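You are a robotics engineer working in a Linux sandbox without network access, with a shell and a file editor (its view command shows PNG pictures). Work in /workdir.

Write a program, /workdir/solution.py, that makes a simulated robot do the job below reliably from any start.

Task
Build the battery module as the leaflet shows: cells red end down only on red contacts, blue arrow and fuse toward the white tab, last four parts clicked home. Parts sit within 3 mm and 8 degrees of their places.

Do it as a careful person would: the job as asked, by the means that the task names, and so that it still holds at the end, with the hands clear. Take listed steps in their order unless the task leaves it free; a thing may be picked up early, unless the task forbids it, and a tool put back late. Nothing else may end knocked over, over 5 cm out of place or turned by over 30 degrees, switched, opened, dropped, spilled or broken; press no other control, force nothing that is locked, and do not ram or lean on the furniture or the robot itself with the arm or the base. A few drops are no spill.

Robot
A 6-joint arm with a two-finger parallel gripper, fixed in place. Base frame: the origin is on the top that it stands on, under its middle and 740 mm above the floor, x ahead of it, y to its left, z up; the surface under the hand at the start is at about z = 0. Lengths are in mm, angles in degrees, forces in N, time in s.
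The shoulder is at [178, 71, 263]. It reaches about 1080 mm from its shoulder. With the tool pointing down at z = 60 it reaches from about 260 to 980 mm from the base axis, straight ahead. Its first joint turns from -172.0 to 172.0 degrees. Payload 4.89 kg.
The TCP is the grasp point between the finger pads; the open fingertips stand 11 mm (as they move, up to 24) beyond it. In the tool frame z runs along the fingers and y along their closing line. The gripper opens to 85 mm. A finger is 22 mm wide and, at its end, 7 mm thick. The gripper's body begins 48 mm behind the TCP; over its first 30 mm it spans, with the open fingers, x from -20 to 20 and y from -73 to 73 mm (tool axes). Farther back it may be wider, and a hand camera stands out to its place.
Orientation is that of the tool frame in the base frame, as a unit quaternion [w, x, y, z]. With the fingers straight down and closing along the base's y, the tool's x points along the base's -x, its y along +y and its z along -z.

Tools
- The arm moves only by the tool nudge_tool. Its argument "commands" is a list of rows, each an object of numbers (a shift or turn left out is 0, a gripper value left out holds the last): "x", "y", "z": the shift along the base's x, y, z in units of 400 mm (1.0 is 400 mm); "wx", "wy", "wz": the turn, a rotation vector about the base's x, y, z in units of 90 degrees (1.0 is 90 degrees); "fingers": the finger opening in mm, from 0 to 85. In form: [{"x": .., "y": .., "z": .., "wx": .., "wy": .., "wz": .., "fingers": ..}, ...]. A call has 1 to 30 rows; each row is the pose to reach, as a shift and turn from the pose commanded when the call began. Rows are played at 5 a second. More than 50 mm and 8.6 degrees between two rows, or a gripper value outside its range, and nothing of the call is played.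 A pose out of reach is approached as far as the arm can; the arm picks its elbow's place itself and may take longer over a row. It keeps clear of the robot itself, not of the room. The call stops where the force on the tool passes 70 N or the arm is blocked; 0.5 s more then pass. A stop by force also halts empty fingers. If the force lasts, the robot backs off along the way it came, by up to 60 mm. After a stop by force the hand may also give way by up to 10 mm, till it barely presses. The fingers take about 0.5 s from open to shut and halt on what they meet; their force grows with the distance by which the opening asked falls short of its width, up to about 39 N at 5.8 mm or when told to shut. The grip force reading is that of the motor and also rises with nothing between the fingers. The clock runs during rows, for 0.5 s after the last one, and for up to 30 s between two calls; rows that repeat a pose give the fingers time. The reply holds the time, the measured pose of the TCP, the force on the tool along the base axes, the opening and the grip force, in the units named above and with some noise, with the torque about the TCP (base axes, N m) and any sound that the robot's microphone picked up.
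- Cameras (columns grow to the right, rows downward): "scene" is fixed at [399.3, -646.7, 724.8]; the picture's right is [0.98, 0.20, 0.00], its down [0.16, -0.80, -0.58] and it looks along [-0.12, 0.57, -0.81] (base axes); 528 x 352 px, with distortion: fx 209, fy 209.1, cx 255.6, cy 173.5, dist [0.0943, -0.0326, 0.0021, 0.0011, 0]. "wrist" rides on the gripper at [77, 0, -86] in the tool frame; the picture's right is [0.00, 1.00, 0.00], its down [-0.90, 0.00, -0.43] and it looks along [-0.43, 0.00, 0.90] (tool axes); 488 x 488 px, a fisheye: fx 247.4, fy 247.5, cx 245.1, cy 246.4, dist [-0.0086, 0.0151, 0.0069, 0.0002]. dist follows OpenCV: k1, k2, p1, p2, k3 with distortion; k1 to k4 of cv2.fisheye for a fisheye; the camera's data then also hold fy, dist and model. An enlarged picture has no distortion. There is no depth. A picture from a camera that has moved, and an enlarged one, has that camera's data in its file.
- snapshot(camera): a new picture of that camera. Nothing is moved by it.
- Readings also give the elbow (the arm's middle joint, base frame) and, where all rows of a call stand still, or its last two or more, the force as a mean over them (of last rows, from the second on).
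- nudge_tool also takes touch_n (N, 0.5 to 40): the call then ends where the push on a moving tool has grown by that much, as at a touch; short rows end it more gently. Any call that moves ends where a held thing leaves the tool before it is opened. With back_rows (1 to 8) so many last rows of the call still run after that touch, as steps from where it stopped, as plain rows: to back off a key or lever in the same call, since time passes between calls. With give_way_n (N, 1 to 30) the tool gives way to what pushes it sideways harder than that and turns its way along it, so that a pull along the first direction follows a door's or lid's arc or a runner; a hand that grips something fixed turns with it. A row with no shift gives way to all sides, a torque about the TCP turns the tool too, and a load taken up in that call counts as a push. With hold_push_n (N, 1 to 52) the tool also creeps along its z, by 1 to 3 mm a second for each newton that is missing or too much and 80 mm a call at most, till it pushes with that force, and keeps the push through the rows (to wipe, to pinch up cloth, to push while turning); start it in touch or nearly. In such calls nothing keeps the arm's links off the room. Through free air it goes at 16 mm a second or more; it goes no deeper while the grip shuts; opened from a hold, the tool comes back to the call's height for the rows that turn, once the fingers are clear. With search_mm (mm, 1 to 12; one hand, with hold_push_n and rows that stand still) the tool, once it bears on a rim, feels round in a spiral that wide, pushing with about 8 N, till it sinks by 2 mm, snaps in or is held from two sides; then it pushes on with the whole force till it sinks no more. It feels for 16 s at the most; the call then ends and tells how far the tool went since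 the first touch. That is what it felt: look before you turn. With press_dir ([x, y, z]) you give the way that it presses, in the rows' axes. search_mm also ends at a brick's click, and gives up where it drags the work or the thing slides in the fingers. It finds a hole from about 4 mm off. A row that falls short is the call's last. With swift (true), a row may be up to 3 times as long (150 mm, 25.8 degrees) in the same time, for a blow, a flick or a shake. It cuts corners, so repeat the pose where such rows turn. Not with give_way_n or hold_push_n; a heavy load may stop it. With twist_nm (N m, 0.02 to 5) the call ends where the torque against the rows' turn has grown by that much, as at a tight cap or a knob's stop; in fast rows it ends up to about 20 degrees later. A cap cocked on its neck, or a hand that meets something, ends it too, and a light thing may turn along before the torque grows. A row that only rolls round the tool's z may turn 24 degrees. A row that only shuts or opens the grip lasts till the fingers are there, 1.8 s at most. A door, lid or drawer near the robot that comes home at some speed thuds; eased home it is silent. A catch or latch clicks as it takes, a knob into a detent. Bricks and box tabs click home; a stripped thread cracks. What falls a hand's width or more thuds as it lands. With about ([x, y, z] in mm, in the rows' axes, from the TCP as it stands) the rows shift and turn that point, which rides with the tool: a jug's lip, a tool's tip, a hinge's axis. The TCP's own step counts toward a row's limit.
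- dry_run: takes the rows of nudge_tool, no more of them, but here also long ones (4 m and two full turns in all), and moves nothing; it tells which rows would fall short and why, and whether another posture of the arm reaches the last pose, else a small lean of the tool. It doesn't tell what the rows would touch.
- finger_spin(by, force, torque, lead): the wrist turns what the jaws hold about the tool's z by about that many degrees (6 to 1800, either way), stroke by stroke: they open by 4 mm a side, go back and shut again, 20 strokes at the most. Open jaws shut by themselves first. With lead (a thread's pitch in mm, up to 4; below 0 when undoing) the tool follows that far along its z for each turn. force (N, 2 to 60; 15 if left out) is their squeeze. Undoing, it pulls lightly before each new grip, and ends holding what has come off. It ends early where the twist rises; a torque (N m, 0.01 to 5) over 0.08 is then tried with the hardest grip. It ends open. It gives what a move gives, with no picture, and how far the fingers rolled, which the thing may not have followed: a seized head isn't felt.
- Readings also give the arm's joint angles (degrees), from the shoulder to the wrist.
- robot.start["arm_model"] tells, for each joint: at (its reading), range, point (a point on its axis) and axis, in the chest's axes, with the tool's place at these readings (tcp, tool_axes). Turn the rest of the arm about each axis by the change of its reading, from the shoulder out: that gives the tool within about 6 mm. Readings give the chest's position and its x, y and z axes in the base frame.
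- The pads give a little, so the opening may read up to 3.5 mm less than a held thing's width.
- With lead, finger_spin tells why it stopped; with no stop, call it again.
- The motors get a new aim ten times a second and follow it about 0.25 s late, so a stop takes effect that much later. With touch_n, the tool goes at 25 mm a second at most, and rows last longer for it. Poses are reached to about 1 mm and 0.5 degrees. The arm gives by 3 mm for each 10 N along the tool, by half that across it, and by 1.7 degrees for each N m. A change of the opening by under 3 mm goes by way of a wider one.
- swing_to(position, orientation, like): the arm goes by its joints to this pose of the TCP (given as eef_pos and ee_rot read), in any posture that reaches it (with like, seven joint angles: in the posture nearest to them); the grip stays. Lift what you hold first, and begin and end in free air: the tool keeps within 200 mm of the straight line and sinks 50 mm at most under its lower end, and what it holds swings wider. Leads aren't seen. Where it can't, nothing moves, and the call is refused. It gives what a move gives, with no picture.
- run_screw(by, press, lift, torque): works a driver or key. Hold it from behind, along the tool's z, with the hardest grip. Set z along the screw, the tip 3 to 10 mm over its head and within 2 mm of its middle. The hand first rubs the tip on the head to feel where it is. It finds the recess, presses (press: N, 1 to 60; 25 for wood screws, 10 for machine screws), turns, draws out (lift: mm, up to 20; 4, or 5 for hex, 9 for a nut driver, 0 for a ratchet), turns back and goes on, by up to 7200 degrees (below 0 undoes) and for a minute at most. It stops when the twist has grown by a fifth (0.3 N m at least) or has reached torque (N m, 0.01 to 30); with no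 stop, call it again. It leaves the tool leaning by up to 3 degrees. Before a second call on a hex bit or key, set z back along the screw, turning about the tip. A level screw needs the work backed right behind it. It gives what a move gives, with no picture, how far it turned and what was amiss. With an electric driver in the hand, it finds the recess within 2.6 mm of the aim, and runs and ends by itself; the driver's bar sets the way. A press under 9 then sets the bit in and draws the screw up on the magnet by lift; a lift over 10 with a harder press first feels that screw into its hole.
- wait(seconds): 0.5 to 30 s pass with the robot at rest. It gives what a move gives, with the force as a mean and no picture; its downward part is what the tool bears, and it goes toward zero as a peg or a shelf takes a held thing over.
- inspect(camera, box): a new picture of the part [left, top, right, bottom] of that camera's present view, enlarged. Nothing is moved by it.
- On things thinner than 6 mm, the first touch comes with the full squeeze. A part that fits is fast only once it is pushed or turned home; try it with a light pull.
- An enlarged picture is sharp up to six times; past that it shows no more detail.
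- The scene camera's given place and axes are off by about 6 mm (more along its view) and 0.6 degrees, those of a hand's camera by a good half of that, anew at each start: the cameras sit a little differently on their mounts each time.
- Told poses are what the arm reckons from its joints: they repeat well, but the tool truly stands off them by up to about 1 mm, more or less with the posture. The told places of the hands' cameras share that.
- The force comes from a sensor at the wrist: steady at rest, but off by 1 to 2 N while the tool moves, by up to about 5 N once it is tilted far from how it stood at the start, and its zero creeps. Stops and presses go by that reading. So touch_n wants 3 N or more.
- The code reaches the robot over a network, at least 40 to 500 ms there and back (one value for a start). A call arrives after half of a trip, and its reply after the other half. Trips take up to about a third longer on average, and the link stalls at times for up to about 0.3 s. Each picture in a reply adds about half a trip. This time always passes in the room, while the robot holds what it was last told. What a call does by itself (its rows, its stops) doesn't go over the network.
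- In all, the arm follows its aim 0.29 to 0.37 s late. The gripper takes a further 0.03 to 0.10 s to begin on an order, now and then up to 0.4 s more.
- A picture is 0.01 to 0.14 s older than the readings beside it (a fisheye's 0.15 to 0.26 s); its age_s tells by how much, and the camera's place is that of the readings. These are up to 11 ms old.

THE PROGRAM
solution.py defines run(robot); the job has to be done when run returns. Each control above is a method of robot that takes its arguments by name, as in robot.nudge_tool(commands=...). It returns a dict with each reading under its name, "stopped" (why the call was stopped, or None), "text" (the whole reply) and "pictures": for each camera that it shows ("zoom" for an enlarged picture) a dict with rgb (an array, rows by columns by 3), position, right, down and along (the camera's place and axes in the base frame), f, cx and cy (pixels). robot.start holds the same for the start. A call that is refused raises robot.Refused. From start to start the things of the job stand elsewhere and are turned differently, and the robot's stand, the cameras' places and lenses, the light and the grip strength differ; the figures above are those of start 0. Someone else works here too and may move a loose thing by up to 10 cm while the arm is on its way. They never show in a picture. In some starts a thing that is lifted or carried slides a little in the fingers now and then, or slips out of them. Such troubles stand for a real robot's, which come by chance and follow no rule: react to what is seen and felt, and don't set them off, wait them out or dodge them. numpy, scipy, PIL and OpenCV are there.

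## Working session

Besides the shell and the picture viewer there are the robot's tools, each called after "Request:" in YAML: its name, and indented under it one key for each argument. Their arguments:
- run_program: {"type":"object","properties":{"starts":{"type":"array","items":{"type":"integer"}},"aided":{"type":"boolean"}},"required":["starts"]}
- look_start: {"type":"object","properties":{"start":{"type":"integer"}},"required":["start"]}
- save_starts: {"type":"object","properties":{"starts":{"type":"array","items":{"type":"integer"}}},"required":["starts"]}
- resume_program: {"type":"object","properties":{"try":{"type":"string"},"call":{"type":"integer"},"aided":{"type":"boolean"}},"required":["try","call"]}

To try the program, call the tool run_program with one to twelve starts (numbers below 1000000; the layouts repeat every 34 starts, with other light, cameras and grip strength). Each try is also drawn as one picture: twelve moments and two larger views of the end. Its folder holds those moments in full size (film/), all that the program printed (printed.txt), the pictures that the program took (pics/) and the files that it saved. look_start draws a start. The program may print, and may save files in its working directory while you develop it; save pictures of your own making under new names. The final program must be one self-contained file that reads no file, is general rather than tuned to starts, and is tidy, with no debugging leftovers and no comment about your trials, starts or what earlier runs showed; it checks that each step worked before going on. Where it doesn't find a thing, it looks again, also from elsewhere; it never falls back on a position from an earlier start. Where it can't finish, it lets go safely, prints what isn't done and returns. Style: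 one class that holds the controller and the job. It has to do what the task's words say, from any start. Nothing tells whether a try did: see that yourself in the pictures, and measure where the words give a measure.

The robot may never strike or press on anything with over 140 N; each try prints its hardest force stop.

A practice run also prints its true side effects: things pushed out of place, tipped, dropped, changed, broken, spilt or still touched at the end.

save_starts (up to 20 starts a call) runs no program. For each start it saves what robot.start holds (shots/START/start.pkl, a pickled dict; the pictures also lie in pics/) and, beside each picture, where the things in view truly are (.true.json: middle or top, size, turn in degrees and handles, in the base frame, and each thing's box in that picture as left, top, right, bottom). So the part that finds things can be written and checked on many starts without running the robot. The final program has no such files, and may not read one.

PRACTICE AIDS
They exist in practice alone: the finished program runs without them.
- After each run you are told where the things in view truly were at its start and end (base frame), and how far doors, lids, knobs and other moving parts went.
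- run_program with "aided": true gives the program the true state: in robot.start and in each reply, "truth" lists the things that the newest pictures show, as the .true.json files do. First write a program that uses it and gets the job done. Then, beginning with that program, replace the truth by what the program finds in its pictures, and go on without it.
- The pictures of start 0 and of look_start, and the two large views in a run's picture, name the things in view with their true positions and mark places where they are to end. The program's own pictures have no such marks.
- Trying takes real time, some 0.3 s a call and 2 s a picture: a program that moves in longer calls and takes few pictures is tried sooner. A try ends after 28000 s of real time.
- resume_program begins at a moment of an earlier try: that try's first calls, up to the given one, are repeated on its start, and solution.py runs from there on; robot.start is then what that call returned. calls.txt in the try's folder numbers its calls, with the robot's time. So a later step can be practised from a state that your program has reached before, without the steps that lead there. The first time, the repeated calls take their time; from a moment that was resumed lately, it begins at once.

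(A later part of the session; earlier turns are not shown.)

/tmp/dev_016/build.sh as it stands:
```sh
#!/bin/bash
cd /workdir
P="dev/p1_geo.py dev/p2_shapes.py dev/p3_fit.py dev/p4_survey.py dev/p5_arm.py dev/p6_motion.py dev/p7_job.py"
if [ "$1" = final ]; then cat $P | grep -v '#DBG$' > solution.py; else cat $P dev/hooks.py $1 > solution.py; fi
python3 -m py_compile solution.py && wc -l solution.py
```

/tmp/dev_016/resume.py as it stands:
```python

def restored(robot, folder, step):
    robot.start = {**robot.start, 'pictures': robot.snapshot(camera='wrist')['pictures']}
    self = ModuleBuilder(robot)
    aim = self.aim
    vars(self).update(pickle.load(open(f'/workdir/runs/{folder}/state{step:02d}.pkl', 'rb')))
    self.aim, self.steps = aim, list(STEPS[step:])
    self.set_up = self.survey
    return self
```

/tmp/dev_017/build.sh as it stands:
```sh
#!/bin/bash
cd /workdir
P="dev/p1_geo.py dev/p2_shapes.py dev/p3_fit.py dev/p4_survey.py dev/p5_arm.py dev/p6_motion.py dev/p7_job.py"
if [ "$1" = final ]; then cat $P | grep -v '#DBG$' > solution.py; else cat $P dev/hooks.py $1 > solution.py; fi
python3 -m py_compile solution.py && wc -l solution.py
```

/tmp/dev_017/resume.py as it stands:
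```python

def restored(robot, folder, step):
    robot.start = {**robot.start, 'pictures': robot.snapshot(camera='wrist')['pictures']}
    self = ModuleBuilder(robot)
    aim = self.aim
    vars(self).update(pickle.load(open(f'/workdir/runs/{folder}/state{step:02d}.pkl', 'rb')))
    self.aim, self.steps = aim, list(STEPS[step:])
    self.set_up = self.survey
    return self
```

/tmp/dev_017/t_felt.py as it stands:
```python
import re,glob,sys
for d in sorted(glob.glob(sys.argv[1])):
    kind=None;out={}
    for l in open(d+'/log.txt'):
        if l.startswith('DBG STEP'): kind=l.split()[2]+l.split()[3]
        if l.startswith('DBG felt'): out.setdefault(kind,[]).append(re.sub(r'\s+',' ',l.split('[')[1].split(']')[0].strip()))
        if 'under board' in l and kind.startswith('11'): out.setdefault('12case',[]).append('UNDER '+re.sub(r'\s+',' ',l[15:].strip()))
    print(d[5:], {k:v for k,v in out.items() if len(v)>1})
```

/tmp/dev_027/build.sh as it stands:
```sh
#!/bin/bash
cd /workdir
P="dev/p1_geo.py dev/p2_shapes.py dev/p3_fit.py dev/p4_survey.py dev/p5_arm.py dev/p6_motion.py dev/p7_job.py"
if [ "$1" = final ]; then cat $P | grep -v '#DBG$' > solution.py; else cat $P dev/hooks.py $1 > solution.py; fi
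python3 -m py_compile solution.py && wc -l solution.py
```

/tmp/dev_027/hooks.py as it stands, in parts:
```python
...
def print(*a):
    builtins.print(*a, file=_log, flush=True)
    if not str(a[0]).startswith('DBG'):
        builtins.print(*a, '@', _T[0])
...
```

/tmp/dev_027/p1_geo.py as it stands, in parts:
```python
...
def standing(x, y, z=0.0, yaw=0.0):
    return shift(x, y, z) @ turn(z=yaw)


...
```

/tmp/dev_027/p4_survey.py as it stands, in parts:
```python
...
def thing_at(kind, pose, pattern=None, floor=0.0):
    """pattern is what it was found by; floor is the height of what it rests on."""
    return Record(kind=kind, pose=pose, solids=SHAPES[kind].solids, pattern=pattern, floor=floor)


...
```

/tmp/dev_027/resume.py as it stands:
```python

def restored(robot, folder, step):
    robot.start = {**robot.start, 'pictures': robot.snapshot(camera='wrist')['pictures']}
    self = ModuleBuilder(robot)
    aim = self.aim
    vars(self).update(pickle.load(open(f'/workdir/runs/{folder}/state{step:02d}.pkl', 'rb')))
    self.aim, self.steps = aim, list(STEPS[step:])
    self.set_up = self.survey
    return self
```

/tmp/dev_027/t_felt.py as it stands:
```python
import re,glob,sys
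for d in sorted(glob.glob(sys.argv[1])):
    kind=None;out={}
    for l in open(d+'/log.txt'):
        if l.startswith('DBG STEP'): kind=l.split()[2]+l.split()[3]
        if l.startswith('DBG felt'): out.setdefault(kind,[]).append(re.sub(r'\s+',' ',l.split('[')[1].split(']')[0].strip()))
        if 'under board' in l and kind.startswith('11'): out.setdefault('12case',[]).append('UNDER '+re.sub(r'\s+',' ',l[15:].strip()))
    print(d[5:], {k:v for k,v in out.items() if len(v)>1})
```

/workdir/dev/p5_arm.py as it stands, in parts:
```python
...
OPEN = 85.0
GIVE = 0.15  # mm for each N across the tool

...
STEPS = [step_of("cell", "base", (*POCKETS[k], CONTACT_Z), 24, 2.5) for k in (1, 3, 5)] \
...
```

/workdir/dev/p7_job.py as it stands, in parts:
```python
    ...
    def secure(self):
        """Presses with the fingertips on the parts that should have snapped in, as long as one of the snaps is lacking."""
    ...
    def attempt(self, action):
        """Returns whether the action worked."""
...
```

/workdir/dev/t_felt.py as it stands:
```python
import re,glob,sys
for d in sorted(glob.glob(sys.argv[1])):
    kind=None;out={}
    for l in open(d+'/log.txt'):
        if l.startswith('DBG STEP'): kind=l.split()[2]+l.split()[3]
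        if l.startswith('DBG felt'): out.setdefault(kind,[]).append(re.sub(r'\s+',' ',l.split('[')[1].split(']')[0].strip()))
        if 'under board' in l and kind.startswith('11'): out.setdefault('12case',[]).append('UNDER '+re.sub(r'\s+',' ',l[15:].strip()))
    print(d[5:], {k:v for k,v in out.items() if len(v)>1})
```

```bash
cd /workdir && cat > /tmp/extra.py <<'EOF'
exec(open('/workdir/dev/resume.py').read())
def run(robot):
    self = restored(robot, '028_start182', 13)
    self.things = [t for t in self.things if t.kind != 'lid']
    self.built.append(thing_at('lid', standing(451.6, -311.4, 154.6, 0)))
    self.secure()
    print('first', self.snaps)
    STEPS[-1].click = 12.0
    for k in range(8):
        self.built[-1].pose = standing(*(np.array([451.6, -311.4]) + self.chance.uniform(-1, 1, 2)), 154.0, 0)
        self.snaps = 3
        self.attempt(self.secure)
        print('DBG again', self.snaps)
EOF
dev/build.sh /tmp/extra.py
```

```text
1858 solution.py
```

Request:
resume_program:
  try: "runs/028_start182"
  call: 501

```text
start 182: the program ran to its end; ended at 1057 s after 175 calls; force stops 0; side effects: none; picture: runs/030_start182/film.png
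truly, at the start (base frame, mm): green battery cell middle [740.0, -397.0, 33.0], turned 18.0 degrees; green battery cell middle [689.0, -260.0, 39.0], turned 118.0 degrees; green battery cell middle [642.0, -238.0, 39.0], turned 141.0 degrees; green battery cell middle [419.0, -444.0, 33.0], turned -169.0 degrees; green battery cell middle [875.0, -314.0, 33.0], turned -50.0 degrees; green battery cell middle [689.0, -198.0, 39.0], turned -150.0 degrees; green battery cell middle [496.0, -179.0, 33.0], turned 164.0 degrees; bus plate middle [357.0, -171.0, 27.0], turned -169.0 degrees; spacer sleeve middle [317.0, -275.0, 13.0], turned -76.0 degrees; guard board middle [305.0, -463.0, 10.0], turned -94.0 degrees; retainer cap middle [231.0, -493.0, 9.0], turned 115.0 degrees; orange fuse middle [68.0, -365.0, 5.0], turned -105.0 degrees; module case middle [611.0, -445.0, 68.0], turned 45.0 degrees; module lid middle [173.0, -411.0, 7.0], turned 177.0 degrees; contact base middle [450.0, -306.0, 22.0], turned 180.0 degrees; cell rack middle [677.0, -224.0, 9.0], turned 155.0 degrees
truly, at the end (base frame, mm): module case middle [451.0, -311.0, 92.0], turned 44.0 degrees; module lid middle [451.0, -311.0, 161.0], turned -90.0 degrees; contact base middle [451.0, -307.0, 22.0], turned 180.0 degrees; board rest middle [300.0, -360.0, 5.0], turned 180.0 degrees; cell rack middle [677.0, -224.0, 9.0], turned 155.0 degrees; fuse block middle [195.0, -295.0, 9.0], turned 180.0 degrees; module leaflet middle [413.0, -638.0, 133.0], turned 180.0 degrees
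first 4 @ 871.1
Trouble: a part has not clicked home. @ 895.4
Trouble: a part has not clicked home. @ 918.4
Trouble: a part has not clicked home. @ 939.8
Trouble: a part has not clicked home. @ 963.8
Trouble: a part has not clicked home. @ 987.7
Trouble: a part has not clicked home. @ 1010.7
Trouble: a part has not clicked home. @ 1033.8
Trouble: a part has not clicked home. @ 1056.5
```

```bash
cd /workdir && python3 - <<'EOF'
import re,numpy as np
cur=[]
for l in open('/workdir/runs/030_start182/log.txt'):
    if 'creep' in l:
        v=[float(x) for x in re.findall(r'-?\d+\.?\d*',l)]
        if v[3]>1.5: cur.append(f'{np.hypot(v[1],v[2]):.1f}@{v[3]:.0f}')
    elif 'heard' in l: cur.append(l.split(':')[1][:12])
    elif 'again' in l or 'first' in l: print(' '.join(cur), l.strip()); cur=[]
EOF
```

```text
0.6@3 1.4@6 1.3@6 1.3@8 1.0@10 2.4@13 0.9@12  snap 4 nudg 1.8@12 first 4
0.5@3 0.5@5 1.5@7 1.8@9 1.2@12 0.7@12 1.5@14 DBG again 3
0.7@2 1.0@3 0.4@6 1.6@8 0.5@10 0.4@11 1.4@13 DBG again 3
0.5@2 0.8@3 0.4@6 0.9@8 1.6@10 0.6@12 DBG again 3
1.0@3 0.7@6 1.3@7 1.5@7 1.1@9 1.5@12 1.9@15 DBG again 3
0.3@3 1.1@5 1.5@8 2.4@11 2.0@10 0.6@12 0.9@14 DBG again 3
1.1@4 0.7@4 1.3@6 1.4@9 1.8@12 1.9@14 DBG again 3
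0.6@2 1.1@3 1.8@6 1.9@8 0.9@10 0.8@10 1.3@13 DBG again 3
0.6@2 0.5@3 0.5@5 1.0@8 1.0@10 1.0@9 2.1@13 DBG again 3
```

```bash
cd /workdir && python3 - <<'EOF'
import re,numpy as np,glob
def rows(lines): return np.array([[float(x) for x in re.findall(r'-?\d+\.?\d*',l)] for l in lines if 'creep' in l])
R=rows(open('/workdir/runs/030_start182/log.txt')); R=R[R[:,3]>7]
print('servo',R[:,1:3].mean(0),R[:,1:3].std(0),len(R))
for r in (172,182,190):
    t=open(f'/workdir/runs/028_start{r}/log.txt').read().split('built lid')[1].split('\n')
    R=rows(t); A=R[(R[:,3]>9)&(R[:,3]<15)]; print(r,A[:,1:3].mean(0),A[:,1:3].std(0),A[:,3].mean(),len(A))
EOF
```

```text
servo [-0.46216216  0.87567568] [0.74990138 0.72760451] 37
172 [-1.75945946  1.38108108] [0.60914626 1.01976093] 12.186486486486485 37
182 [-1.13333333  2.20512821] [0.71944898 0.66291846] 12.505128205128203 39
190 [-1.43157895  2.63157895] [0.73952519 0.75780336] 11.942105263157895 38
```

```bash
cd /workdir && sed -i 's/^GIVE = 0.15 /GIVE = 0.2 /' dev/p5_arm.py; grep -B7 -A6 -E 'did not come down|fingers missed' runs/028_start172/log.txt | grep -v creep | cut -c1-190; python3 dev/t_felt.py 'runs/028*' 2>&1 | tail -20 | cut -c1-200
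```

```text
DBG 29 t302 built cell 0.96 [ 478.4 -323.    48.9] tilt 179.8 [ 0.4 -0.4  0.5] [-0.  -0.2  0. ] | true-est [-1.4 -1.  -0.9] tilt 180 yaw 109.0
DBG STEP 5 cell t 302.5
DBG 30 t307 locate cell 0.89 [ 799.8 -144.1   38.4] tilt 0.0 [0.65, 0.89] | true-est [-0.8 -0.9  0.6] tilt 0 yaw -146.0
DBG grip cell lean 0 room 3.0 suits False open 40
DBG 31 t309 locate cell 0.90 [ 799.9 -144.1   38.4] tilt 0.0 [0.58, 0.9] | true-est [-0.9 -0.9  0.6] tilt 0 yaw -146.0
DBG squeeze gap 25.9 F [0.1 0.1 0.8] off [ 0.1 -0.4  0.3]
DBG 32 t328 in hand cell 0.91 [ 651.7 -369.7   76.6] tilt 0.6 [ 0.7 -0.   1.3] [0.3 0.  0. ] | true-est [-0.7 -0.3  1.4] tilt 1 yaw 139.0
Trouble: the cell did not come down on the table.
DBG 33 t336 in hand cell 0.85 [ 652.4 -458.9   70. ] tilt 0.6 [1.1 0.2 7.3] [-0.1 -0.4  0. ] | true-est [-1.4 -0.1  1. ] tilt 0 yaw 146.0
DBG stock [] missing {}
DBG STEP 5 cell t 353.9
DBG 34 t361 locate cell 0.92 [ 650.7 -459.2   32.4] tilt 0.0 [0.92, 0.59] | true-est [-0.7 -0.8  0.6] tilt 0 yaw 146.0
DBG grip cell lean 0 room 3.0 suits False open 40
DBG 35 t364 locate cell 0.92 [ 650.6 -459.3   32.4] tilt 0.0 [0.92, 0.53] | true-est [-0.6 -0.7  0.6] tilt 0 yaw 146.0
--
DBG 58 t580 built board 0.86 [ 502.1 -310.9  121.1] tilt 0.5 [ 0.7 -2.2  0.7] [ 0.3 -0.4  0.3] | true-est [-1.1 -1.1 -0.1] tilt 0 yaw -179.0
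DBG under bus plate 0.79 [-0.1 -2.   0. ] [-0.  -1.5 72.4] 0.5
DBG STEP 10 cap t 579.9
DBG 59 t583 locate cap 0.90 [ 424.6 -194.7    8.9] tilt 0.0 [0.9] | true-est [-1.6 -0.3  0.1] tilt 0 yaw 73.0
DBG grip cap lean 0 room 3.0 suits True open 39
DBG 60 t586 locate cap 0.89 [ 424.8 -194.6    8.9] tilt 0.0 [0.89] | true-est [-1.8 -0.4  0.1] tilt 0 yaw 73.0
DBG missed gap 0.0 [0.3 0.3 0.7]
Trouble: the fingers missed the cap.
DBG stock [] missing {}
DBG STEP 10 cap t 608.1
DBG 61 t614 locate cap 0.89 [ 474.  -161.1    8.9] tilt 0.0 [0.89] | true-est [-1.  -0.9  0.1] tilt 0 yaw 54.0
DBG grip cap lean 0 room 3.0 suits True open 39
DBG 62 t618 locate cap 0.88 [ 474.1 -161.1    8.9] tilt 0.0 [0.88] | true-est [-1.1 -0.9  0.1] tilt 0 yaw 54.0
DBG squeeze gap 24.8 F [ 0.5 -0.5  0.9] off [ 0.4 -0.1 -0.2]
028_start172 {'10cap': ['-0.1 -0.2 8.9', '-0.1 0.5 5.5'], '12case': ['UNDER 0.77 [-0. -0.3 -0. ] [ 1.9 -1.3 110.8] 0.3', '0.5 -0.6 4.1']}
028_start174 {'12case': ['UNDER 0.8 [-0.1 -1. 0.1] [ 0.8 -3. 110.5] -0.6', '0.8 -0.3 4.8']}
028_start177 {'12case': ['UNDER 0.9 [ 0.1 -0.6 0.1] [ 1.1 -0.6 110.7] -0.2', '0.6 -0.1 3.8']}
028_start178 {'12case': ['UNDER 0.79 [-0.4 0.9 -0.2] [ 2.1 -1.5 111.1] 0.5', '1.6 -1.2 60.2', '0.4 -0.8 4.4']}
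028_start180 {'12case': ['UNDER 0.78 [-0.3 -1. -0.2] [ -0.6 -2.5 110.4] -0.4', '0.3 0.4 4.7']}
028_start182 {'12case': ['UNDER 0.9 [ 0.2 -0.7 -0.2] [ 0.3 -2.9 110.2] -0.6', '-0.2 -0.4 3.6']}
028_start183 {'12case': ['UNDER 0.76 [ 0.1 -0.6 -0.1] [ 1.3 -0.7 111. ] -0.6', '0.3 -0.5 5.3']}
028_start185 {'12case': ['UNDER 0.91 [-0.4 -1.1 -0.2] [ -0.1 -2.1 111.1] -0.4', '0.7 -0.5 4.1']}
028_start188 {'12case': ['UNDER 0.79 [ 0.3 -0.9 -0. ] [ 0.9 -0.7 110.7] -0.8', '0.5 -0.4 4.']}
028_start189 {'12case': ['UNDER 0.89 [-0.1 -0.9 -0.1] [ -0.4 -3. 110.3] 0.2', '0.6 0.2 5.8', '0.1 -0.3 4.3']}
028_start190 {'12case': ['UNDER 0.77 [-0. -0.5 -0.1] [ 0.7 -1.8 111.2] 0.9', '0.3 -0.3 4.1']}
028_start195 {'12case': ['UNDER 0.8 [-0.1 -0.3 -0.2] [ -1.4 -2.1 111.2] -0.5', '-0.3 -0.1 4.2']}
```

```bash
cd /workdir && cat dev/build.sh && wc -l dev/p*.py dev/hooks.py && dev/build.sh && python3 -c "import ast;ast.parse(open('solution.py').read())" && ls runs | tail -20
```

```text
#!/bin/bash
cd /workdir
P="dev/p1_geo.py dev/p2_shapes.py dev/p3_fit.py dev/p4_survey.py dev/p5_arm.py dev/p6_motion.py dev/p7_job.py"
if [ "$1" = final ]; then cat $P | grep -v '#DBG$' > solution.py; else cat $P dev/hooks.py $1 > solution.py; fi
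python3 -m py_compile solution.py && wc -l solution.py
   90 dev/p1_geo.py
  153 dev/p2_shapes.py
  296 dev/p3_fit.py
  220 dev/p4_survey.py
  190 dev/p5_arm.py
  439 dev/p6_motion.py
  389 dev/p7_job.py
   68 dev/hooks.py
 1845 total
1845 solution.py
022_start145
023_start145
024_start145
025_start116
026_start116
027_start116
028_start172
028_start174
028_start177
028_start178
028_start180
028_start182
028_start183
028_start185
028_start188
028_start189
028_start190
028_start195
029_start174
030_start182
```

```bash
cd /workdir && cat dev/p5_arm.py dev/p6_motion.py
```

```text
# ---------------------------------------------------------------- the arm and the hand, as balls

SHOULDER = np.array([60.0, 0.0, 263.0])
UPPER_ARM, FOREARM, WRIST_SIDE, WRIST_LINK, TOOL_LENGTH = 425.0, 392.0, 134.0, 100.0, 242.0
ROLL_LIMIT = 170.0
STAND = [block(-130, 152, -220, 146, 68, 100), disc(75, 100, 335, SHOULDER[:2]), disc(28, 100, 1200, (-82, -170))]
OPEN = 85.0
GIVE = 0.2  # mm for each N across the tool


def tip_length(opening):
    """How far the fingertips stand beyond the TCP."""
    return float(np.interp(opening, [0, 14, 26, 40, 60, 85], [24.1, 24.4, 23.9, 22.6, 18.8, 10.7]))


def finger_solids(opening):
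    tip, inner = tip_length(opening), max(opening, 0.0) / 2
    parts = ((11.5, inner - 0.3, inner + 9, tip - 38, tip + 0.5), (14, inner + 3, inner + 32, tip - 60, tip - 24))
    return [block(-w, w, *sorted((side * y0, side * y1)), z0, z1) for w, y0, y1, z0, z1 in parts for side in (1, -1)] \
        + [block(-21, 21, -74, 74, -150, -47)]


def hand_balls(opening):
    """Rows of x, y, z, radius and the room that the ball should have, in the tool's frame."""
    tip, inner = tip_length(opening), opening / 2
    finger = [(x, inner + 3.6, tip - back, 3.6, 3) for x in (-7.6, 0, 7.6) for back in (3.6, 12, 20)]
    finger += [(x, inner + 8, tip - 30, 8, 4) for x in (-5, 5)]
    finger += [(0, inner + 18, tip - 46, 14, 5), (0, inner / 2 + 38, -64, 16, 8), (0, inner / 3 + 10, -58, 20, 8)]
    body = [(0, 0, z, 40, 12) for z in (-100, -130, -165, -200)]
    cameras = [(84, 0, -98, 23, 12), (55, 0, -110, 14, 12), (-52, 0, -90, 26, 12)]
    return np.array(finger + [(x, -y, z, r, room) for x, y, z, r, room in finger] + body + cameras, float)


def grip_of(frame, at, yaw, lean, spare):
    """The tool's pose for a pinch on a part that rests in frame.

    Where the floor keeps leaning tips short of the point, the hand goes on till the pads' low corners are beside it.
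    """
    slant = np.radians(abs(lean))
    depth = min(at.depth, (at.point[2] - at.floor - 11.0 * np.sin(slant)) / np.cos(slant))
    onward = shift(*polar(2.0 * max(-depth, 0.0) * np.sign(lean), yaw))
    pose = frame @ onward @ hand(*at.point, yaw, lean) @ shift(z=depth - tip_length(at.width))
    return Record(pose=pose, at=at, lean=lean, opening=at.width + spare,
                  pivot=shift(*carry(inverse(pose) @ frame, at.point)))


def along_pads(move, pivot):
    """What is left of a move of a held part, as the pads only let it slide along them and swing about the pivot's y."""
    local = inverse(pivot) @ move @ pivot
    return pivot @ shift(local[0, 3], 0, local[2, 3]) @ turn(y=rotation_vector(local)[1]) @ inverse(pivot)


def holds(grip, gap):
    """Whether fingers that read this gap have the part between them."""
    vague = 0.0 if grip.at.builds else 6.0
    return max(grip.at.width - 4.5 - vague, grip.at.width / 3) < gap < grip.at.width + 2.5 + vague


def grips_of(kind, pose):
    frame = footing(kind, pose)
    grips = [grip_of(frame, at, yaw, lean, spare) for at in PINCHES.get((kind, rest_of(pose)), ())
             for yaw in at.yaws for lean in at.leans for spare in at.spares]
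    if (kind, rest_of(pose)) == ("case", SIDE):
        return [grip for grip in grips if grip.at.point[0] * grip.pose[:3, 2] @ frame[:3, 0] < 0]
    return grips


def posture(poses):
    """For a stack of tool poses: whether the arm reaches each, the last joint's angle and the links' balls."""
    ahead = poses[:, :3, 2]
    wrist = poses[:, :3, 3] - TOOL_LENGTH * ahead
    out = wrist - SHOULDER
    radius = np.hypot(out[:, 0], out[:, 1])
    swing = np.arctan2(out[:, 1], out[:, 0]) - np.arcsin(np.minimum(WRIST_SIDE / np.maximum(radius, 1.0), 1.0))
    side = np.column_stack([-np.sin(swing), np.cos(swing), np.zeros(len(poses))])
    link = unit(np.cross(ahead, side))
    bend = wrist - WRIST_LINK * link
    chord = bend - WRIST_SIDE * side - SHOULDER
    span = np.linalg.norm(chord, axis=1, keepdims=True)
    along = (UPPER_ARM ** 2 - FOREARM ** 2 + span ** 2) / (2 * span)
    across = np.sqrt(np.maximum(UPPER_ARM ** 2 - along ** 2, 0.0))
    elbow = SHOULDER + along * unit(chord) + across * np.cross(unit(chord), side)
    facing = -poses[:, :3, 0]
    roll = np.degrees(np.arctan2(-np.sum(np.cross(facing, link) * ahead, axis=1), np.sum(facing * link, axis=1)))
    reached = (span[:, 0] > 170) & (span[:, 0] < UPPER_ARM + FOREARM - 8) & (radius > WRIST_SIDE + 60)
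    centres = [wrist, wrist - 50 * link, bend, bend - 65 * side, bend - 130 * side]
    centres += [elbow + share * (SHOULDER + chord - elbow) for share in np.linspace(0, 0.85, 6)]
    radii = [52, 46, 52, 50, 56] + [60] + [46] * 5
    return reached & (np.abs(roll) < ROLL_LIMIT), roll, np.stack(centres, axis=1), np.array(radii, float)


def within_reach(pose):
    """The pose, drawn in toward the shoulder as far as the arm's length asks."""
    inward = np.append(unit(SHOULDER[:2] - pose[:2, 3]), 0.0)
    options = [pose] + [shift(*(inward * length)) @ pose for length in range(15, 150, 15)]
    return options[np.argmax(posture(np.array(options))[0])]


def leaning(pose):
    """A tool pose as the rotation vector that leans it from straight down, and its yaw before that."""
    lean = unit(np.cross([0.0, 0.0, -1.0], pose[:3, 2])) * (180.0 - tilt(pose))
    return lean, bearing(-(turn(*-lean) @ pose)[:3, 0])


def straight(start, goal, step=45.0, step_turn=8.0):
    """The poses after start on the direct way to the goal."""
    move, twist = spot(goal) - spot(start), rotation_vector(goal @ inverse(start))
    count = max(1, int(np.ceil(max(np.linalg.norm(move) / step, np.linalg.norm(twist) / step_turn))))
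    poses = []
    for share in np.arange(1, count + 1) / count:
        poses.append(turn(*(twist * share)) @ start)
        poses[-1][:3, 3] = spot(start) + move * share
    return poses


def joined(corners, step=45.0):
    """The poses after the first corner on the direct ways from each to the next."""
    return [pose for start, goal in zip(corners, corners[1:]) for pose in straight(start, goal, step)]


def way_up(pose, height, slant):
    """The corners of a way from the pose up to that height: back along the fingers by up to slant, then straight up."""
    corners = [pose]
    if height > pose[2, 3]:
        corners.append(pose @ shift(z=-min((pose[2, 3] - height) / min(pose[2, 2], -0.5), slant)))
        if height > corners[-1][2, 3] + 1:
            corners.append(shift(z=height - corners[-1][2, 3]) @ corners[-1])
        corners[-1] = within_reach(corners[-1])
    return corners


def swing_round(start, goal, bulge):
    """The poses after start on a way round the first joint that keeps the last joint within its range."""
    ends = []
    for pose, roll in zip((start, goal), posture(np.array([start, goal]))[1]):
        out, (lean, yaw) = spot(pose) - SHOULDER, leaning(pose)
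        azimuth = bearing(out)
        plain_yaw = azimuth - 15.0 - roll
        ends.append(np.array([np.hypot(out[0], out[1]), azimuth, pose[2, 3], plain_yaw + wrap(yaw - plain_yaw), *lean]))
    change = ends[1] - ends[0]
    length = np.linalg.norm([abs(change[0]) + 3 * bulge, np.radians(change[1]) * (max(ends[0][0], ends[1][0]) + bulge),
                             change[2]])
    count = max(1, int(np.ceil(max(length / 45.0, np.linalg.norm(change[3:]) / 7.5))))
    poses = []
    for share in np.arange(1, count + 1) / count:
        radius, azimuth, z, yaw, *lean = ends[0] + change * share
        place = SHOULDER[:2] + polar(radius + bulge * np.sin(np.pi * share), azimuth)
        poses.append(shift(*place, z) @ turn(*lean) @ hand(0, 0, 0, yaw))
    return poses


def rows_between(start, poses):
    """The rows of nudge_tool for these poses, with the turn carried on past half a circle."""
    rows, before = [], np.zeros(3)
    for pose in poses:
        twist = rotation_vector(pose @ inverse(start))
        before = min(twist, twist - 360.0 * unit(twist), key=lambda option: np.linalg.norm(option - before))
        values = np.append((spot(pose) - spot(start)) / 400.0, before / 90.0)
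        rows.append(dict(zip(("x", "y", "z", "wx", "wy", "wz"), map(float, values))))
    return rows


# ---------------------------------------------------------------- the job

def step_of(kind, on, at, entry, slack, rest=UP, clear=0.0, click=0.0):
    """The part goes to at in the frame of the part named on.

    It is felt in from entry above that, and is past all that it can catch on at slack.  The hand lets go
    at clear above it at the latest.  click is the hardest push for a part that snaps in.
    """
    return Record(kind=kind, on=on, at=at, entry=entry, slack=slack, rest=rest, clear=clear, click=click)


STEPS = [step_of("cell", "base", (*POCKETS[k], CONTACT_Z), 24, 2.5) for k in (1, 3, 5)] \
    + [step_of("cell", "base", (*POCKETS[k], CONTACT_Z), 70, 2.5, DOWN, clear=18) for k in (0, 2, 4)] \
    + [step_of("cell", "base", (*POCKETS[6], CONTACT_Z), 70, 2.5, clear=18),
       step_of("bus plate", "base", (0, 0, CONTACT_Z + 56.5), 13, 2.8),
       step_of("sleeve", "bus plate", (0, 0, 12), 47, 4),
       step_of("board", "bus plate", (0, 0, 38), 21, 4),
       step_of("cap", "board", (0, 0, 2.5), 18, 5, click=26),
       step_of("fuse", "board", (25, 0, 4.3), 16, 8, clear=5, click=14),
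       step_of("case", "base", (0, 0, RIM_Z), 133, 4, click=26),
       step_of("lid", "case", (0, 0, 129.5), 14, 4, clear=14, click=26)]
PRESS_POINTS = {"cap": (0, 0, 18), "fuse": (0, 0, 33), "case": (0, 42, 136), "lid": (0, 0, 14)}
SIDE_STEPS = [polar(1.2, way) for way in (0, 180, 90, 270)] + [polar(2.3, way) for way in (0, 180, 90, 270, 45, 225, 135, 315)]
FURNITURE = ("leaflet", "rack", "rest", "fuse block")
LOOKOUTS = [(50, 240), (50, 0), (50, -240), (190, 130), (190, -130), (-70, 130), (-70, -130), (50, 430), (50, -430)]
CHART_SIZE = (420, 630)
HOVER, LIFT, LID_REST, TRIES = 45.0, 18.0, 3.5, 12


class ModuleBuilder:
    """The controller and the job.  A step that goes wrong raises RuntimeError and is tried anew."""

    def __init__(self, robot):
        self.robot = robot
        self.reading = robot.start
        self.aim = self.tool
        self.opening = OPEN
        self.lens = make_view(robot.start["pictures"]["wrist"])
        self.mount = inverse(self.tool) @ self.lens.pose
        self.mount_error = np.eye(4)
        self.steps = list(STEPS)
        self.base = None
        self.chart = None
        self.fixed = []
        self.things = []
        self.built = []
        self.held = None
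        self.left_at = None
        self.snaps = 0
        self.failures = 0
        self.chance = np.random.default_rng(0)

    # ------------------------------------------------------------ readings and plain moves

    @property
    def tool(self):
        w, x, y, z = self.reading["ee_rot"]
        pose = shift(*self.reading["eef_pos"])
        pose[:3, :3] = Rotation.from_quat([x, y, z, w]).as_matrix()
        return pose

    @property
    def force(self):
        return np.array(self.reading["wrist_force"])

    @property
    def gap(self):
        return self.reading["finger_gap"]

    def ask(self, control, **arguments):
        """Calls one of the robot's controls, and keeps count of the parts heard to snap in and to pop out."""
        try:
            reply = getattr(self.robot, control)(**arguments)
        except self.robot.Refused as refusal:
            raise RuntimeError(f"the robot refused: {refusal}") from refusal
        for line in reply["text"].splitlines():
            if line.startswith("heard:"):
                self.snaps += line.count("snap") - line.count("pop")
                print('DBG', line, self.snaps, control)  #DBG
        return reply

    def play(self, poses, **options):
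        """Moves through poses that lie a row apart.  Returns whether the last one was reached."""
        for first in range(0, len(poses), 30):
            part = poses[first:first + 30]
            rows = [{**row, "fingers": float(self.opening)} for row in rows_between(self.aim, part)]
            self.reading = self.ask("nudge_tool", commands=rows, **options)
            cut = bool(self.reading["stopped"]) or "out of reach" in self.reading["text"]
            self.aim = self.tool if cut else part[-1]
            if self.held and self.gap < self.held.grip.at.width and not holds(self.held.grip, self.gap):
                kind, self.held = self.held.kind, None
                raise RuntimeError(f"the {kind} has left the fingers")
            if cut:
                return False
        return True

    def arrive(self, poses):
        """Plays a way through free air.  It ends with a short row, which the arm meets most exactly, and a rest."""
        goal, before = poses[-1], ([self.aim] + poses)[-2]
        back = spot(before) - spot(goal)
        last = shift(*(3.0 * unit(back) if np.linalg.norm(back) > 3.0 else (0, 0, 3.0))) @ goal
        if not self.play(poses[:-1] + [last, goal, goal]):
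            raise RuntimeError(f"the arm did not get there ({self.reading['stopped'] or 'out of reach'})")
        if np.linalg.norm(self.force) < 6:
            self.aim = self.tool

    def move(self, goal, step=45.0):
        """Goes straight to a goal close by.  The way is not planned, so wide turns and swings are refused."""
        if apart(goal, self.aim) > 70 or np.linalg.norm(rotation_vector(goal @ inverse(self.aim))) > 30:
            raise RuntimeError("the goal has changed too much for a direct move")
        self.arrive(straight(self.aim, goal, step))

    def feel(self, goal, push=5.0, step=4.0, slow=8.0):
        """Moves toward the goal, the last stretch slowly.  Returns whether it touched something on the way."""
        ahead = spot(goal) - spot(self.aim)
        near = shift(*(-unit(ahead) * slow)) @ goal
        fast = straight(self.aim, near, step) if np.linalg.norm(ahead) > slow + 2 else []
        return not self.play(fast + straight(([self.aim] + fast)[-1], goal, 1.6), touch_n=push)

    def creep(self, floor, limit, unloaded):
        """Goes down bit by bit, till the tool is at floor, a snap or pop is heard, or it pushes with limit.

        The arm strays sideways under load, which would lever snapped parts loose, so it yields to side forces.
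        """
        snaps = self.snaps
        for _ in range(50):
            load = self.force - unloaded
            if self.tool[2, 3] <= floor or self.snaps != snaps or load[2] > limit:
                break
            self.play([shift(*(GIVE * load[:2] * (load[2] > 1.5)), -0.8) @ self.aim])
            print('DBG creep', round(self.tool[2, 3] - floor, 1), self.force - unloaded)  #DBG

    def ease_off(self):
        self.play([self.tool] * 2)

    def set_fingers(self, opening):
        self.opening = min(opening, OPEN)
        self.play([self.aim] * 3)

    def back_off(self, length=HOVER):
        self.move(self.aim @ shift(z=-length), 15)

    def withdraw(self):
        """Goes into free air, straight up or, with an empty hand, back along the fingers if there is more room."""
< truncated lines 308-399 >
...ture(self, picture):
        view = make_view(picture, self.mount_error)
        view.screens = [(self.tool, finger_solids(self.gap))]
        return view

    def snapshot(self):
        view = self.take_picture(self.ask("snapshot", camera="wrist")["pictures"]["wrist"])
        if self.held:
            view.screens.append((self.tool @ self.held.in_hand, self.held.solids))
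        return view

    def close_up(self, shape, pose, margin=8.0):
        """An enlarged picture of the place where this shape should be."""
        points = carry(pose, np.vstack([rim for solid in shape.solids for rim in (solid.lower, solid.upper)]))
        self.lens.pose = self.tool @ self.mount @ self.mount_error
        pixels = project(self.lens, points)
        nearest = np.linalg.norm(points - spot(self.lens.pose), axis=1).min()
        half = max(np.ptp(pixels, axis=0).max() / 2 + margin * self.lens.focal[0] / nearest, 30.0)
        size = np.array(self.lens.rgb.shape[1::-1])
        middle = np.clip((pixels.min(axis=0) + pixels.max(axis=0)) / 2, 40, size - 40)
        box = [*np.maximum(middle - half, 0), *np.minimum(middle + half, size)]
        reply = self.ask("inspect", camera="wrist", box=[int(round(edge)) for edge in box])
        return self.take_picture(reply["pictures"]["zoom"])

    def overview(self, place, facing):
        """A wide picture from high above the place, or from as near to that as the arm gets."""
        middle = SHOULDER[:2] + polar(600, 0.8 * bearing(place - SHOULDER[:2]))
        goals = [hand(*(place + share * (middle - place) + polar(self.mount[0, 3], yaw)), 340, yaw)
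                 for share in (0.0, 0.2, 0.4, 0.6) for yaw in facing + np.array([180, 0, 150, 210])]
        if not self.held:
            self.opening = OPEN
        self.travel(*(goal for goal, room in zip(goals, self.free_room(goals)) if room >= 1))
        return self.snapshot()

    def look_from_above(self, thing, anew=False):
        """Brings the hand over the thing, where nothing hides it from the camera; anew, to see it from another side."""
        shape, eye = SHAPES[thing.kind], spot(self.aim @ self.mount)
        middle = carry(thing.pose, [0, 0, shape.height / 2])
        top = max(carry(thing.pose, rim)[:, 2].max() for solid in shape.solids for rim in (solid.lower, solid.upper))
        goals = [hand(*middle[:2], top, yaw, lean) @ shift(z=-110) for lean in (0, 15, -15, 30, -30, 45, -45)
                 for yaw in range(0, 360, 30)]
        self.opening = OPEN
        cost = self.effort(goals) + 15 * np.array([180 - tilt(goal) for goal in goals]) + self.scatter(60, len(goals))
        if anew:
            cost += [20 * max(110 - np.linalg.norm(spot(goal @ self.mount) - eye), 0) for goal in goals]
        ranked = [k for k in np.argsort(cost) if self.free_room([goals[k]])[0] >= 1][:24]
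        ranked.sort(key=lambda k: cost[k] + 1500 * self.covered(thing, goals[k]))
        self.travel(*(goals[k] for k in ranked))

    def covered(self, thing, tool):
        """The share of the thing that others hide from the camera, with the tool at this pose."""
        rims = np.vstack([thing.solids[0].lower[::3], thing.solids[0].upper[::3]])
        return np.mean(hidden(carry(thing.pose, rims), spot(tool @ self.mount), self.screens_near(thing)))

    def screens_near(self, thing):
        others = [other for other in self.things + self.built if other is not thing and other.kind not in FURNITURE]
        return [(other.pose, other.solids) for other in others if apart(other.pose, thing.pose) < 160] + [(np.eye(4), STAND[:1])]

    def find_base(self):
        """The base's rough pose, from where the hand is or from an arc of places round the robot."""
        self.move(shift(z=340 - self.aim[2, 3]) @ self.aim)
        for azimuth in (None, *(bearing(spot(self.aim)) + change for change in (0, 35, -35, 70, 105, -70))):
            try:
                view = self.snapshot() if azimuth is None else self.overview(polar(560, azimuth), azimuth + 90)
            except RuntimeError:
                continue
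            for _, pose in matches(make_chart([view], shift(*view.pose[:2, 3]), (450, 450)), BASE_PATTERN, 1, 0.6):
                return pose
        raise RuntimeError("the base is not to be seen")

    def set_up(self):
        """Finds the base and the things round it, and measures on the base how the camera sits on the hand."""
        self.mount_error, self.fixed = np.eye(4), []
        self.base = self.find_base()
        views = [self.overview(carry(self.base, [*place, 0])[:2], bearing(self.base[:3, 0])) for place in LOOKOUTS[:3]]
        for _, pose in matches(make_chart(views, self.base, (120, 120)), BASE_PATTERN, 1, 0.5):
            self.base = pose
        self.take_stock(views)
        x, y = self.base[:2, 3]
        straight_on = bearing(spot(self.base) - SHOULDER) - 15
        rolls = np.array([135, 45, -45, -135]) * np.sign(posture(self.aim[None])[1][0] + 0.01)
        close = []
        for roll, z in zip(rolls, (200, 110, 200, 110)):
            goals = [hand(x, y, z + more, straight_on - roll + change) for more in (0, 40, 80) for change in (0, 20, -20)]
            self.travel(*(goal for goal, room in zip(goals, self.free_room(goals)) if room >= 1.5))
            close.append(self.close_up(SHAPES["base"], self.base))
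        self.base, self.mount_error, support = calibrate(close, self.base)
        print('DBG cal', round(support, 2), spot(self.base), bearing(self.base[:3, 0]), spot(self.mount_error), rotation_vector(self.mount_error))  #DBG
        if support < 0.6:
            raise RuntimeError("the base's contacts are not to be made out")
        for view in views:
            view.pose = view.pose @ self.mount_error
        self.fixed = []
        self.take_stock(views)
        self.survey(views)

    def take_stock(self, views):
        """Finds the parts that are not built in yet, and what else stands on the table."""
        astray = [thing for thing in self.things if thing.floor]
        known = self.fixed + astray + ([self.held] if self.held else [])
        wanted = Counter([step.kind for step in self.steps] + list(FURNITURE)) - Counter(thing.kind for thing in known)
        leaflets = [thing for thing in self.fixed if thing.kind == "leaflet"]
        self.chart = make_chart(views, self.base, CHART_SIZE)
        hide(self.chart, np.eye(4), STAND)
        hide(self.chart, self.base, SHAPES["fixture"].solids[1:])
        for thing in leaflets + astray + self.built:
            hide(self.chart, thing.pose, thing.solids)
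        found = find_things(self.chart, wanted, 0.6 if self.failures < 3 else 0.45)
        self.fixed = [thing_at("fixture", self.base)] + leaflets + [thing for thing in found if thing.kind == "leaflet"]
        self.things = astray + [thing for thing in found if thing.kind != "leaflet"]
        print('DBG stock', [(t.kind, *carry(t.pose, [0, 0, SHAPES[t.kind].height / 2])[:2].round().astype(int).tolist(), round(t.score, 2)) for t in found if t.score < 0.85 or len(self.built) == 99], 'missing', dict(wanted - Counter(thing.kind for thing in found)))  #DBG

    def survey(self, views=()):
        """Looks the table over, from more places as long as a tall thing or the next part is missing."""
        views = list(views)
        for count in range(3, len(LOOKOUTS) + 1, 2):
            if len(views) < count:
                places = [carry(self.base, [*place, 0])[:2] + self.scatter(15, 2) for place in LOOKOUTS[len(views):count]]
                for place in sorted(places, key=lambda place: np.linalg.norm(place - self.aim[:2, 3])):
                    views.append(self.overview(place, bearing(self.base[:3, 0])))
                self.take_stock(views)
            found = self.things + ([self.held] if self.held else [])
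            missing = Counter(step.kind for step in self.steps) - Counter(thing.kind for thing in found)
            if count > min(self.failures, 8) and len(self.fixed) > 1 and not set(missing) & {"cell", "case", *(step.kind for step in self.steps[:1])}:
                return
        chart = make_chart(views, self.base, CHART_SIZE)
        for thing in self.fixed + self.things:
            if thing.kind in ("leaflet", "board", "cell"):
                hide(chart, thing.pose, thing.solids)
        strays = [find_stray(chart, kind, self.fixed + self.things + self.built) for kind in missing if kind in STRAY_COLOURS]
        self.things += [stray for stray in strays if stray] + find_things(self.chart, missing, patterns=FALLEN)

    def check_table(self, but=None):
        """Makes sure that the loose things near the hand still lie where they did."""
        view = self.snapshot()
        for thing in self.things:
            if thing is not but and thing.kind not in FURNITURE and thing.pattern:
                colour, z, points, enough = thing.pattern.patches[0]
                points = carry(upright(footing(thing.kind, thing.pose)), np.column_stack([points, 0 * points[:, 0] + z])[::7])
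                eye, pixels = spot(view.pose), project(view, points)
                screens = self.screens_near(thing) + view.screens
                seen = (unit(eye - points)[:, 2] > 0.6) & (np.linalg.norm(pixels - view.centre, axis=1) < view.focal[0])
                seen &= within(view, pixels) & ~hidden(points, eye, screens)
                if seen.mean() > 0.9 and sample(colour_classes(view)[colour], pixels[seen]).max() < 0.3:
                    raise RuntimeError(f"the {thing.kind} has been moved")

    def locate(self, thing, views, span):
        """Fits a loose thing's shape to close pictures; it may lie askew on something."""
        shape, rest, screens = SHAPES[thing.kind], rest_of(thing.pose), self.screens_near(thing)
        lying = resting(thing.kind, rest)
        place = footing(thing.kind, thing.pose)
        if span:
            yaws = range(0, 360 if rest == SIDE else max(shape.period, 1), 10)
            guesses = [standing(*place[:2, 3], thing.floor, yaw) @ lying for yaw in yaws]
            place = scan(views, shape, guesses, span, 2.5, screens) @ inverse(lying)
        level = upright(place)
        level[2, 3] = thing.floor
        fits = [fit(views, shape, level @ lying, [4, 4, 0, 0, 0, 8], level, screens=screens)]
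        if thing.kind == "cell" and rest != SIDE and not thing.floor:
            eye = spot(views[-1].pose)
            raised = shift(*(RACK_Z * (eye - spot(level)) / (eye[2] - 50))) @ level
            raised[2, 3] = RACK_Z
            fits.append(fit(views, shape, raised @ lying, [4, 4, 0, 0, 0, 0], level, screens=screens))
        pose, support = max(fits, key=lambda result: result[1])
        if support < 0.8 and (thing.kind, rest) != ("case", UP):
            starts = [place] + [level @ shift(z=4) @ turn(*polar(9, way)) for way in range(0, 360, 90)]
            for start in starts[:5 if thing.kind in ("board", "fuse") or rest == SIDE else 1]:
                askew = fit(views, shape, start @ lying, [5, 5, 6, 9, 9, 8], start, (4, 3, 2, 2, 1.2, 0.8, 0.8), screens)
                if askew[1] > support + 0.06:
                    pose, support = askew[0], askew[1] - 0.05
        self.debug('locate', thing.kind, views, pose, support, screens, [round(f[1], 2) for f in fits])  #DBG
        return pose, support

    def examine(self, thing):
        """Goes over a loose thing and measures it; from two sides if it lies in some odd way.  Returns the pictures."""
        shape = SHAPES[thing.kind]
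        span = 40.0 if (thing.kind, rest_of(thing.pose)) == ("case", SIDE) else 15.0
        self.look_from_above(thing)
        self.check_table(but=thing)
        views = [self.close_up(shape, thing.pose, span + 1)]
        pose, support = self.locate(thing, views, span)
        if thing.kind in LYING and (thing.floor or (self.failures and support < (0.45 if thing.kind in REVERSIBLE else 0.7))):
            views = [self.close_up(shape, thing.pose, 40)]
            self.look_from_above(thing, anew=True)
            views.append(self.close_up(shape, thing.pose, 40))
            pose, support = self.locate(thing, views, span)
            free, merit = fit_freely(views, shape, carry(thing.pose, [0, 0, shape.height / 2]), self.screens_near(thing))
            self.debug('free', thing.kind, views, free, merit, self.screens_near(thing))  #DBG
            if merit > support + 0.05:
                pose, support = free, merit
                thing.floor = footing(thing.kind, pose)[2, 3]
        self.confirm(thing, views[-1], pose, support)
        if (thing.kind, rest_of(thing.pose)) == ("case", SIDE):
            self.read_label(thing)
        return views

    def read_label(self, case):
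        """Looks at a lying case from both sides, and takes the end nearer to its label for the bottom."""
        shape, prints = SHAPES["case"], np.zeros(2)
        for side in (90, -90):
            goals = [hand(*carry(case.pose, [0, 0, 68]), bearing(case.pose[:3, 2]) + side + change, lean) @ shift(z=-170)
                     for lean in (40, 25, 10, -5) for change in (0, 30, -30)]
            goals = [goal for goal, room in zip(goals, self.free_room(goals)) if room >= 1 and self.covered(case, goal) < 0.4]
            if goals:
                self.travel(*goals)
                view = self.close_up(shape, case.pose)
                prints += [lettering(view, case.pose, z, self.screens_near(case)) for z in (LABEL_Z, shape.height - LABEL_Z)]
                self.debug('label', 'case', [view], case.pose, 0, (), prints)  #DBG
        if prints[1] > prints[0]:
            case.pose = case.pose @ resting("case", DOWN)

    def confirm(self, thing, view, pose, support):
        """Takes over a measured pose, if the thing's edges and colours bear it out."""
        least = 0.6 if thing.kind in STRAY_COLOURS else 0.35
        if support < least or painted(view, SHAPES[thing.kind], pose, self.screens_near(thing)) < 0.4:
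            thing.floor = 0.0
            raise RuntimeError(f"the {thing.kind} is not where it was seen")
        thing.pose = righted(thing.kind, pose)

    def look_in_hand(self):
        """Measures how the held part sits between the fingers, where it may have slid or swung."""
        held, shape = self.held, SHAPES[self.held.kind]
        guess, pivot = self.tool @ held.in_hand, self.tool @ held.grip.pivot
        view = self.close_up(shape, guess, 14)
        view.screens += self.screens_near(thing_at(held.kind, guess))
        pose, support = fit_in_hand(view, shape, guess, pivot)
        self.debug('in hand', held.kind, [view], pose, support, (), spot(inverse(self.tool) @ pose) - spot(held.in_hand), rotation_vector(inverse(self.tool) @ pose @ inverse(held.in_hand)))  #DBG
        if support < 0.33:
            held.in_hand, held.doubt = shift(z=15) @ held.as_taken, 25.0
            raise RuntimeError(f"the {held.kind} is not to be made out in the hand")
        held.in_hand = inverse(self.tool) @ along_pads(pose @ inverse(guess), pivot) @ guess
```

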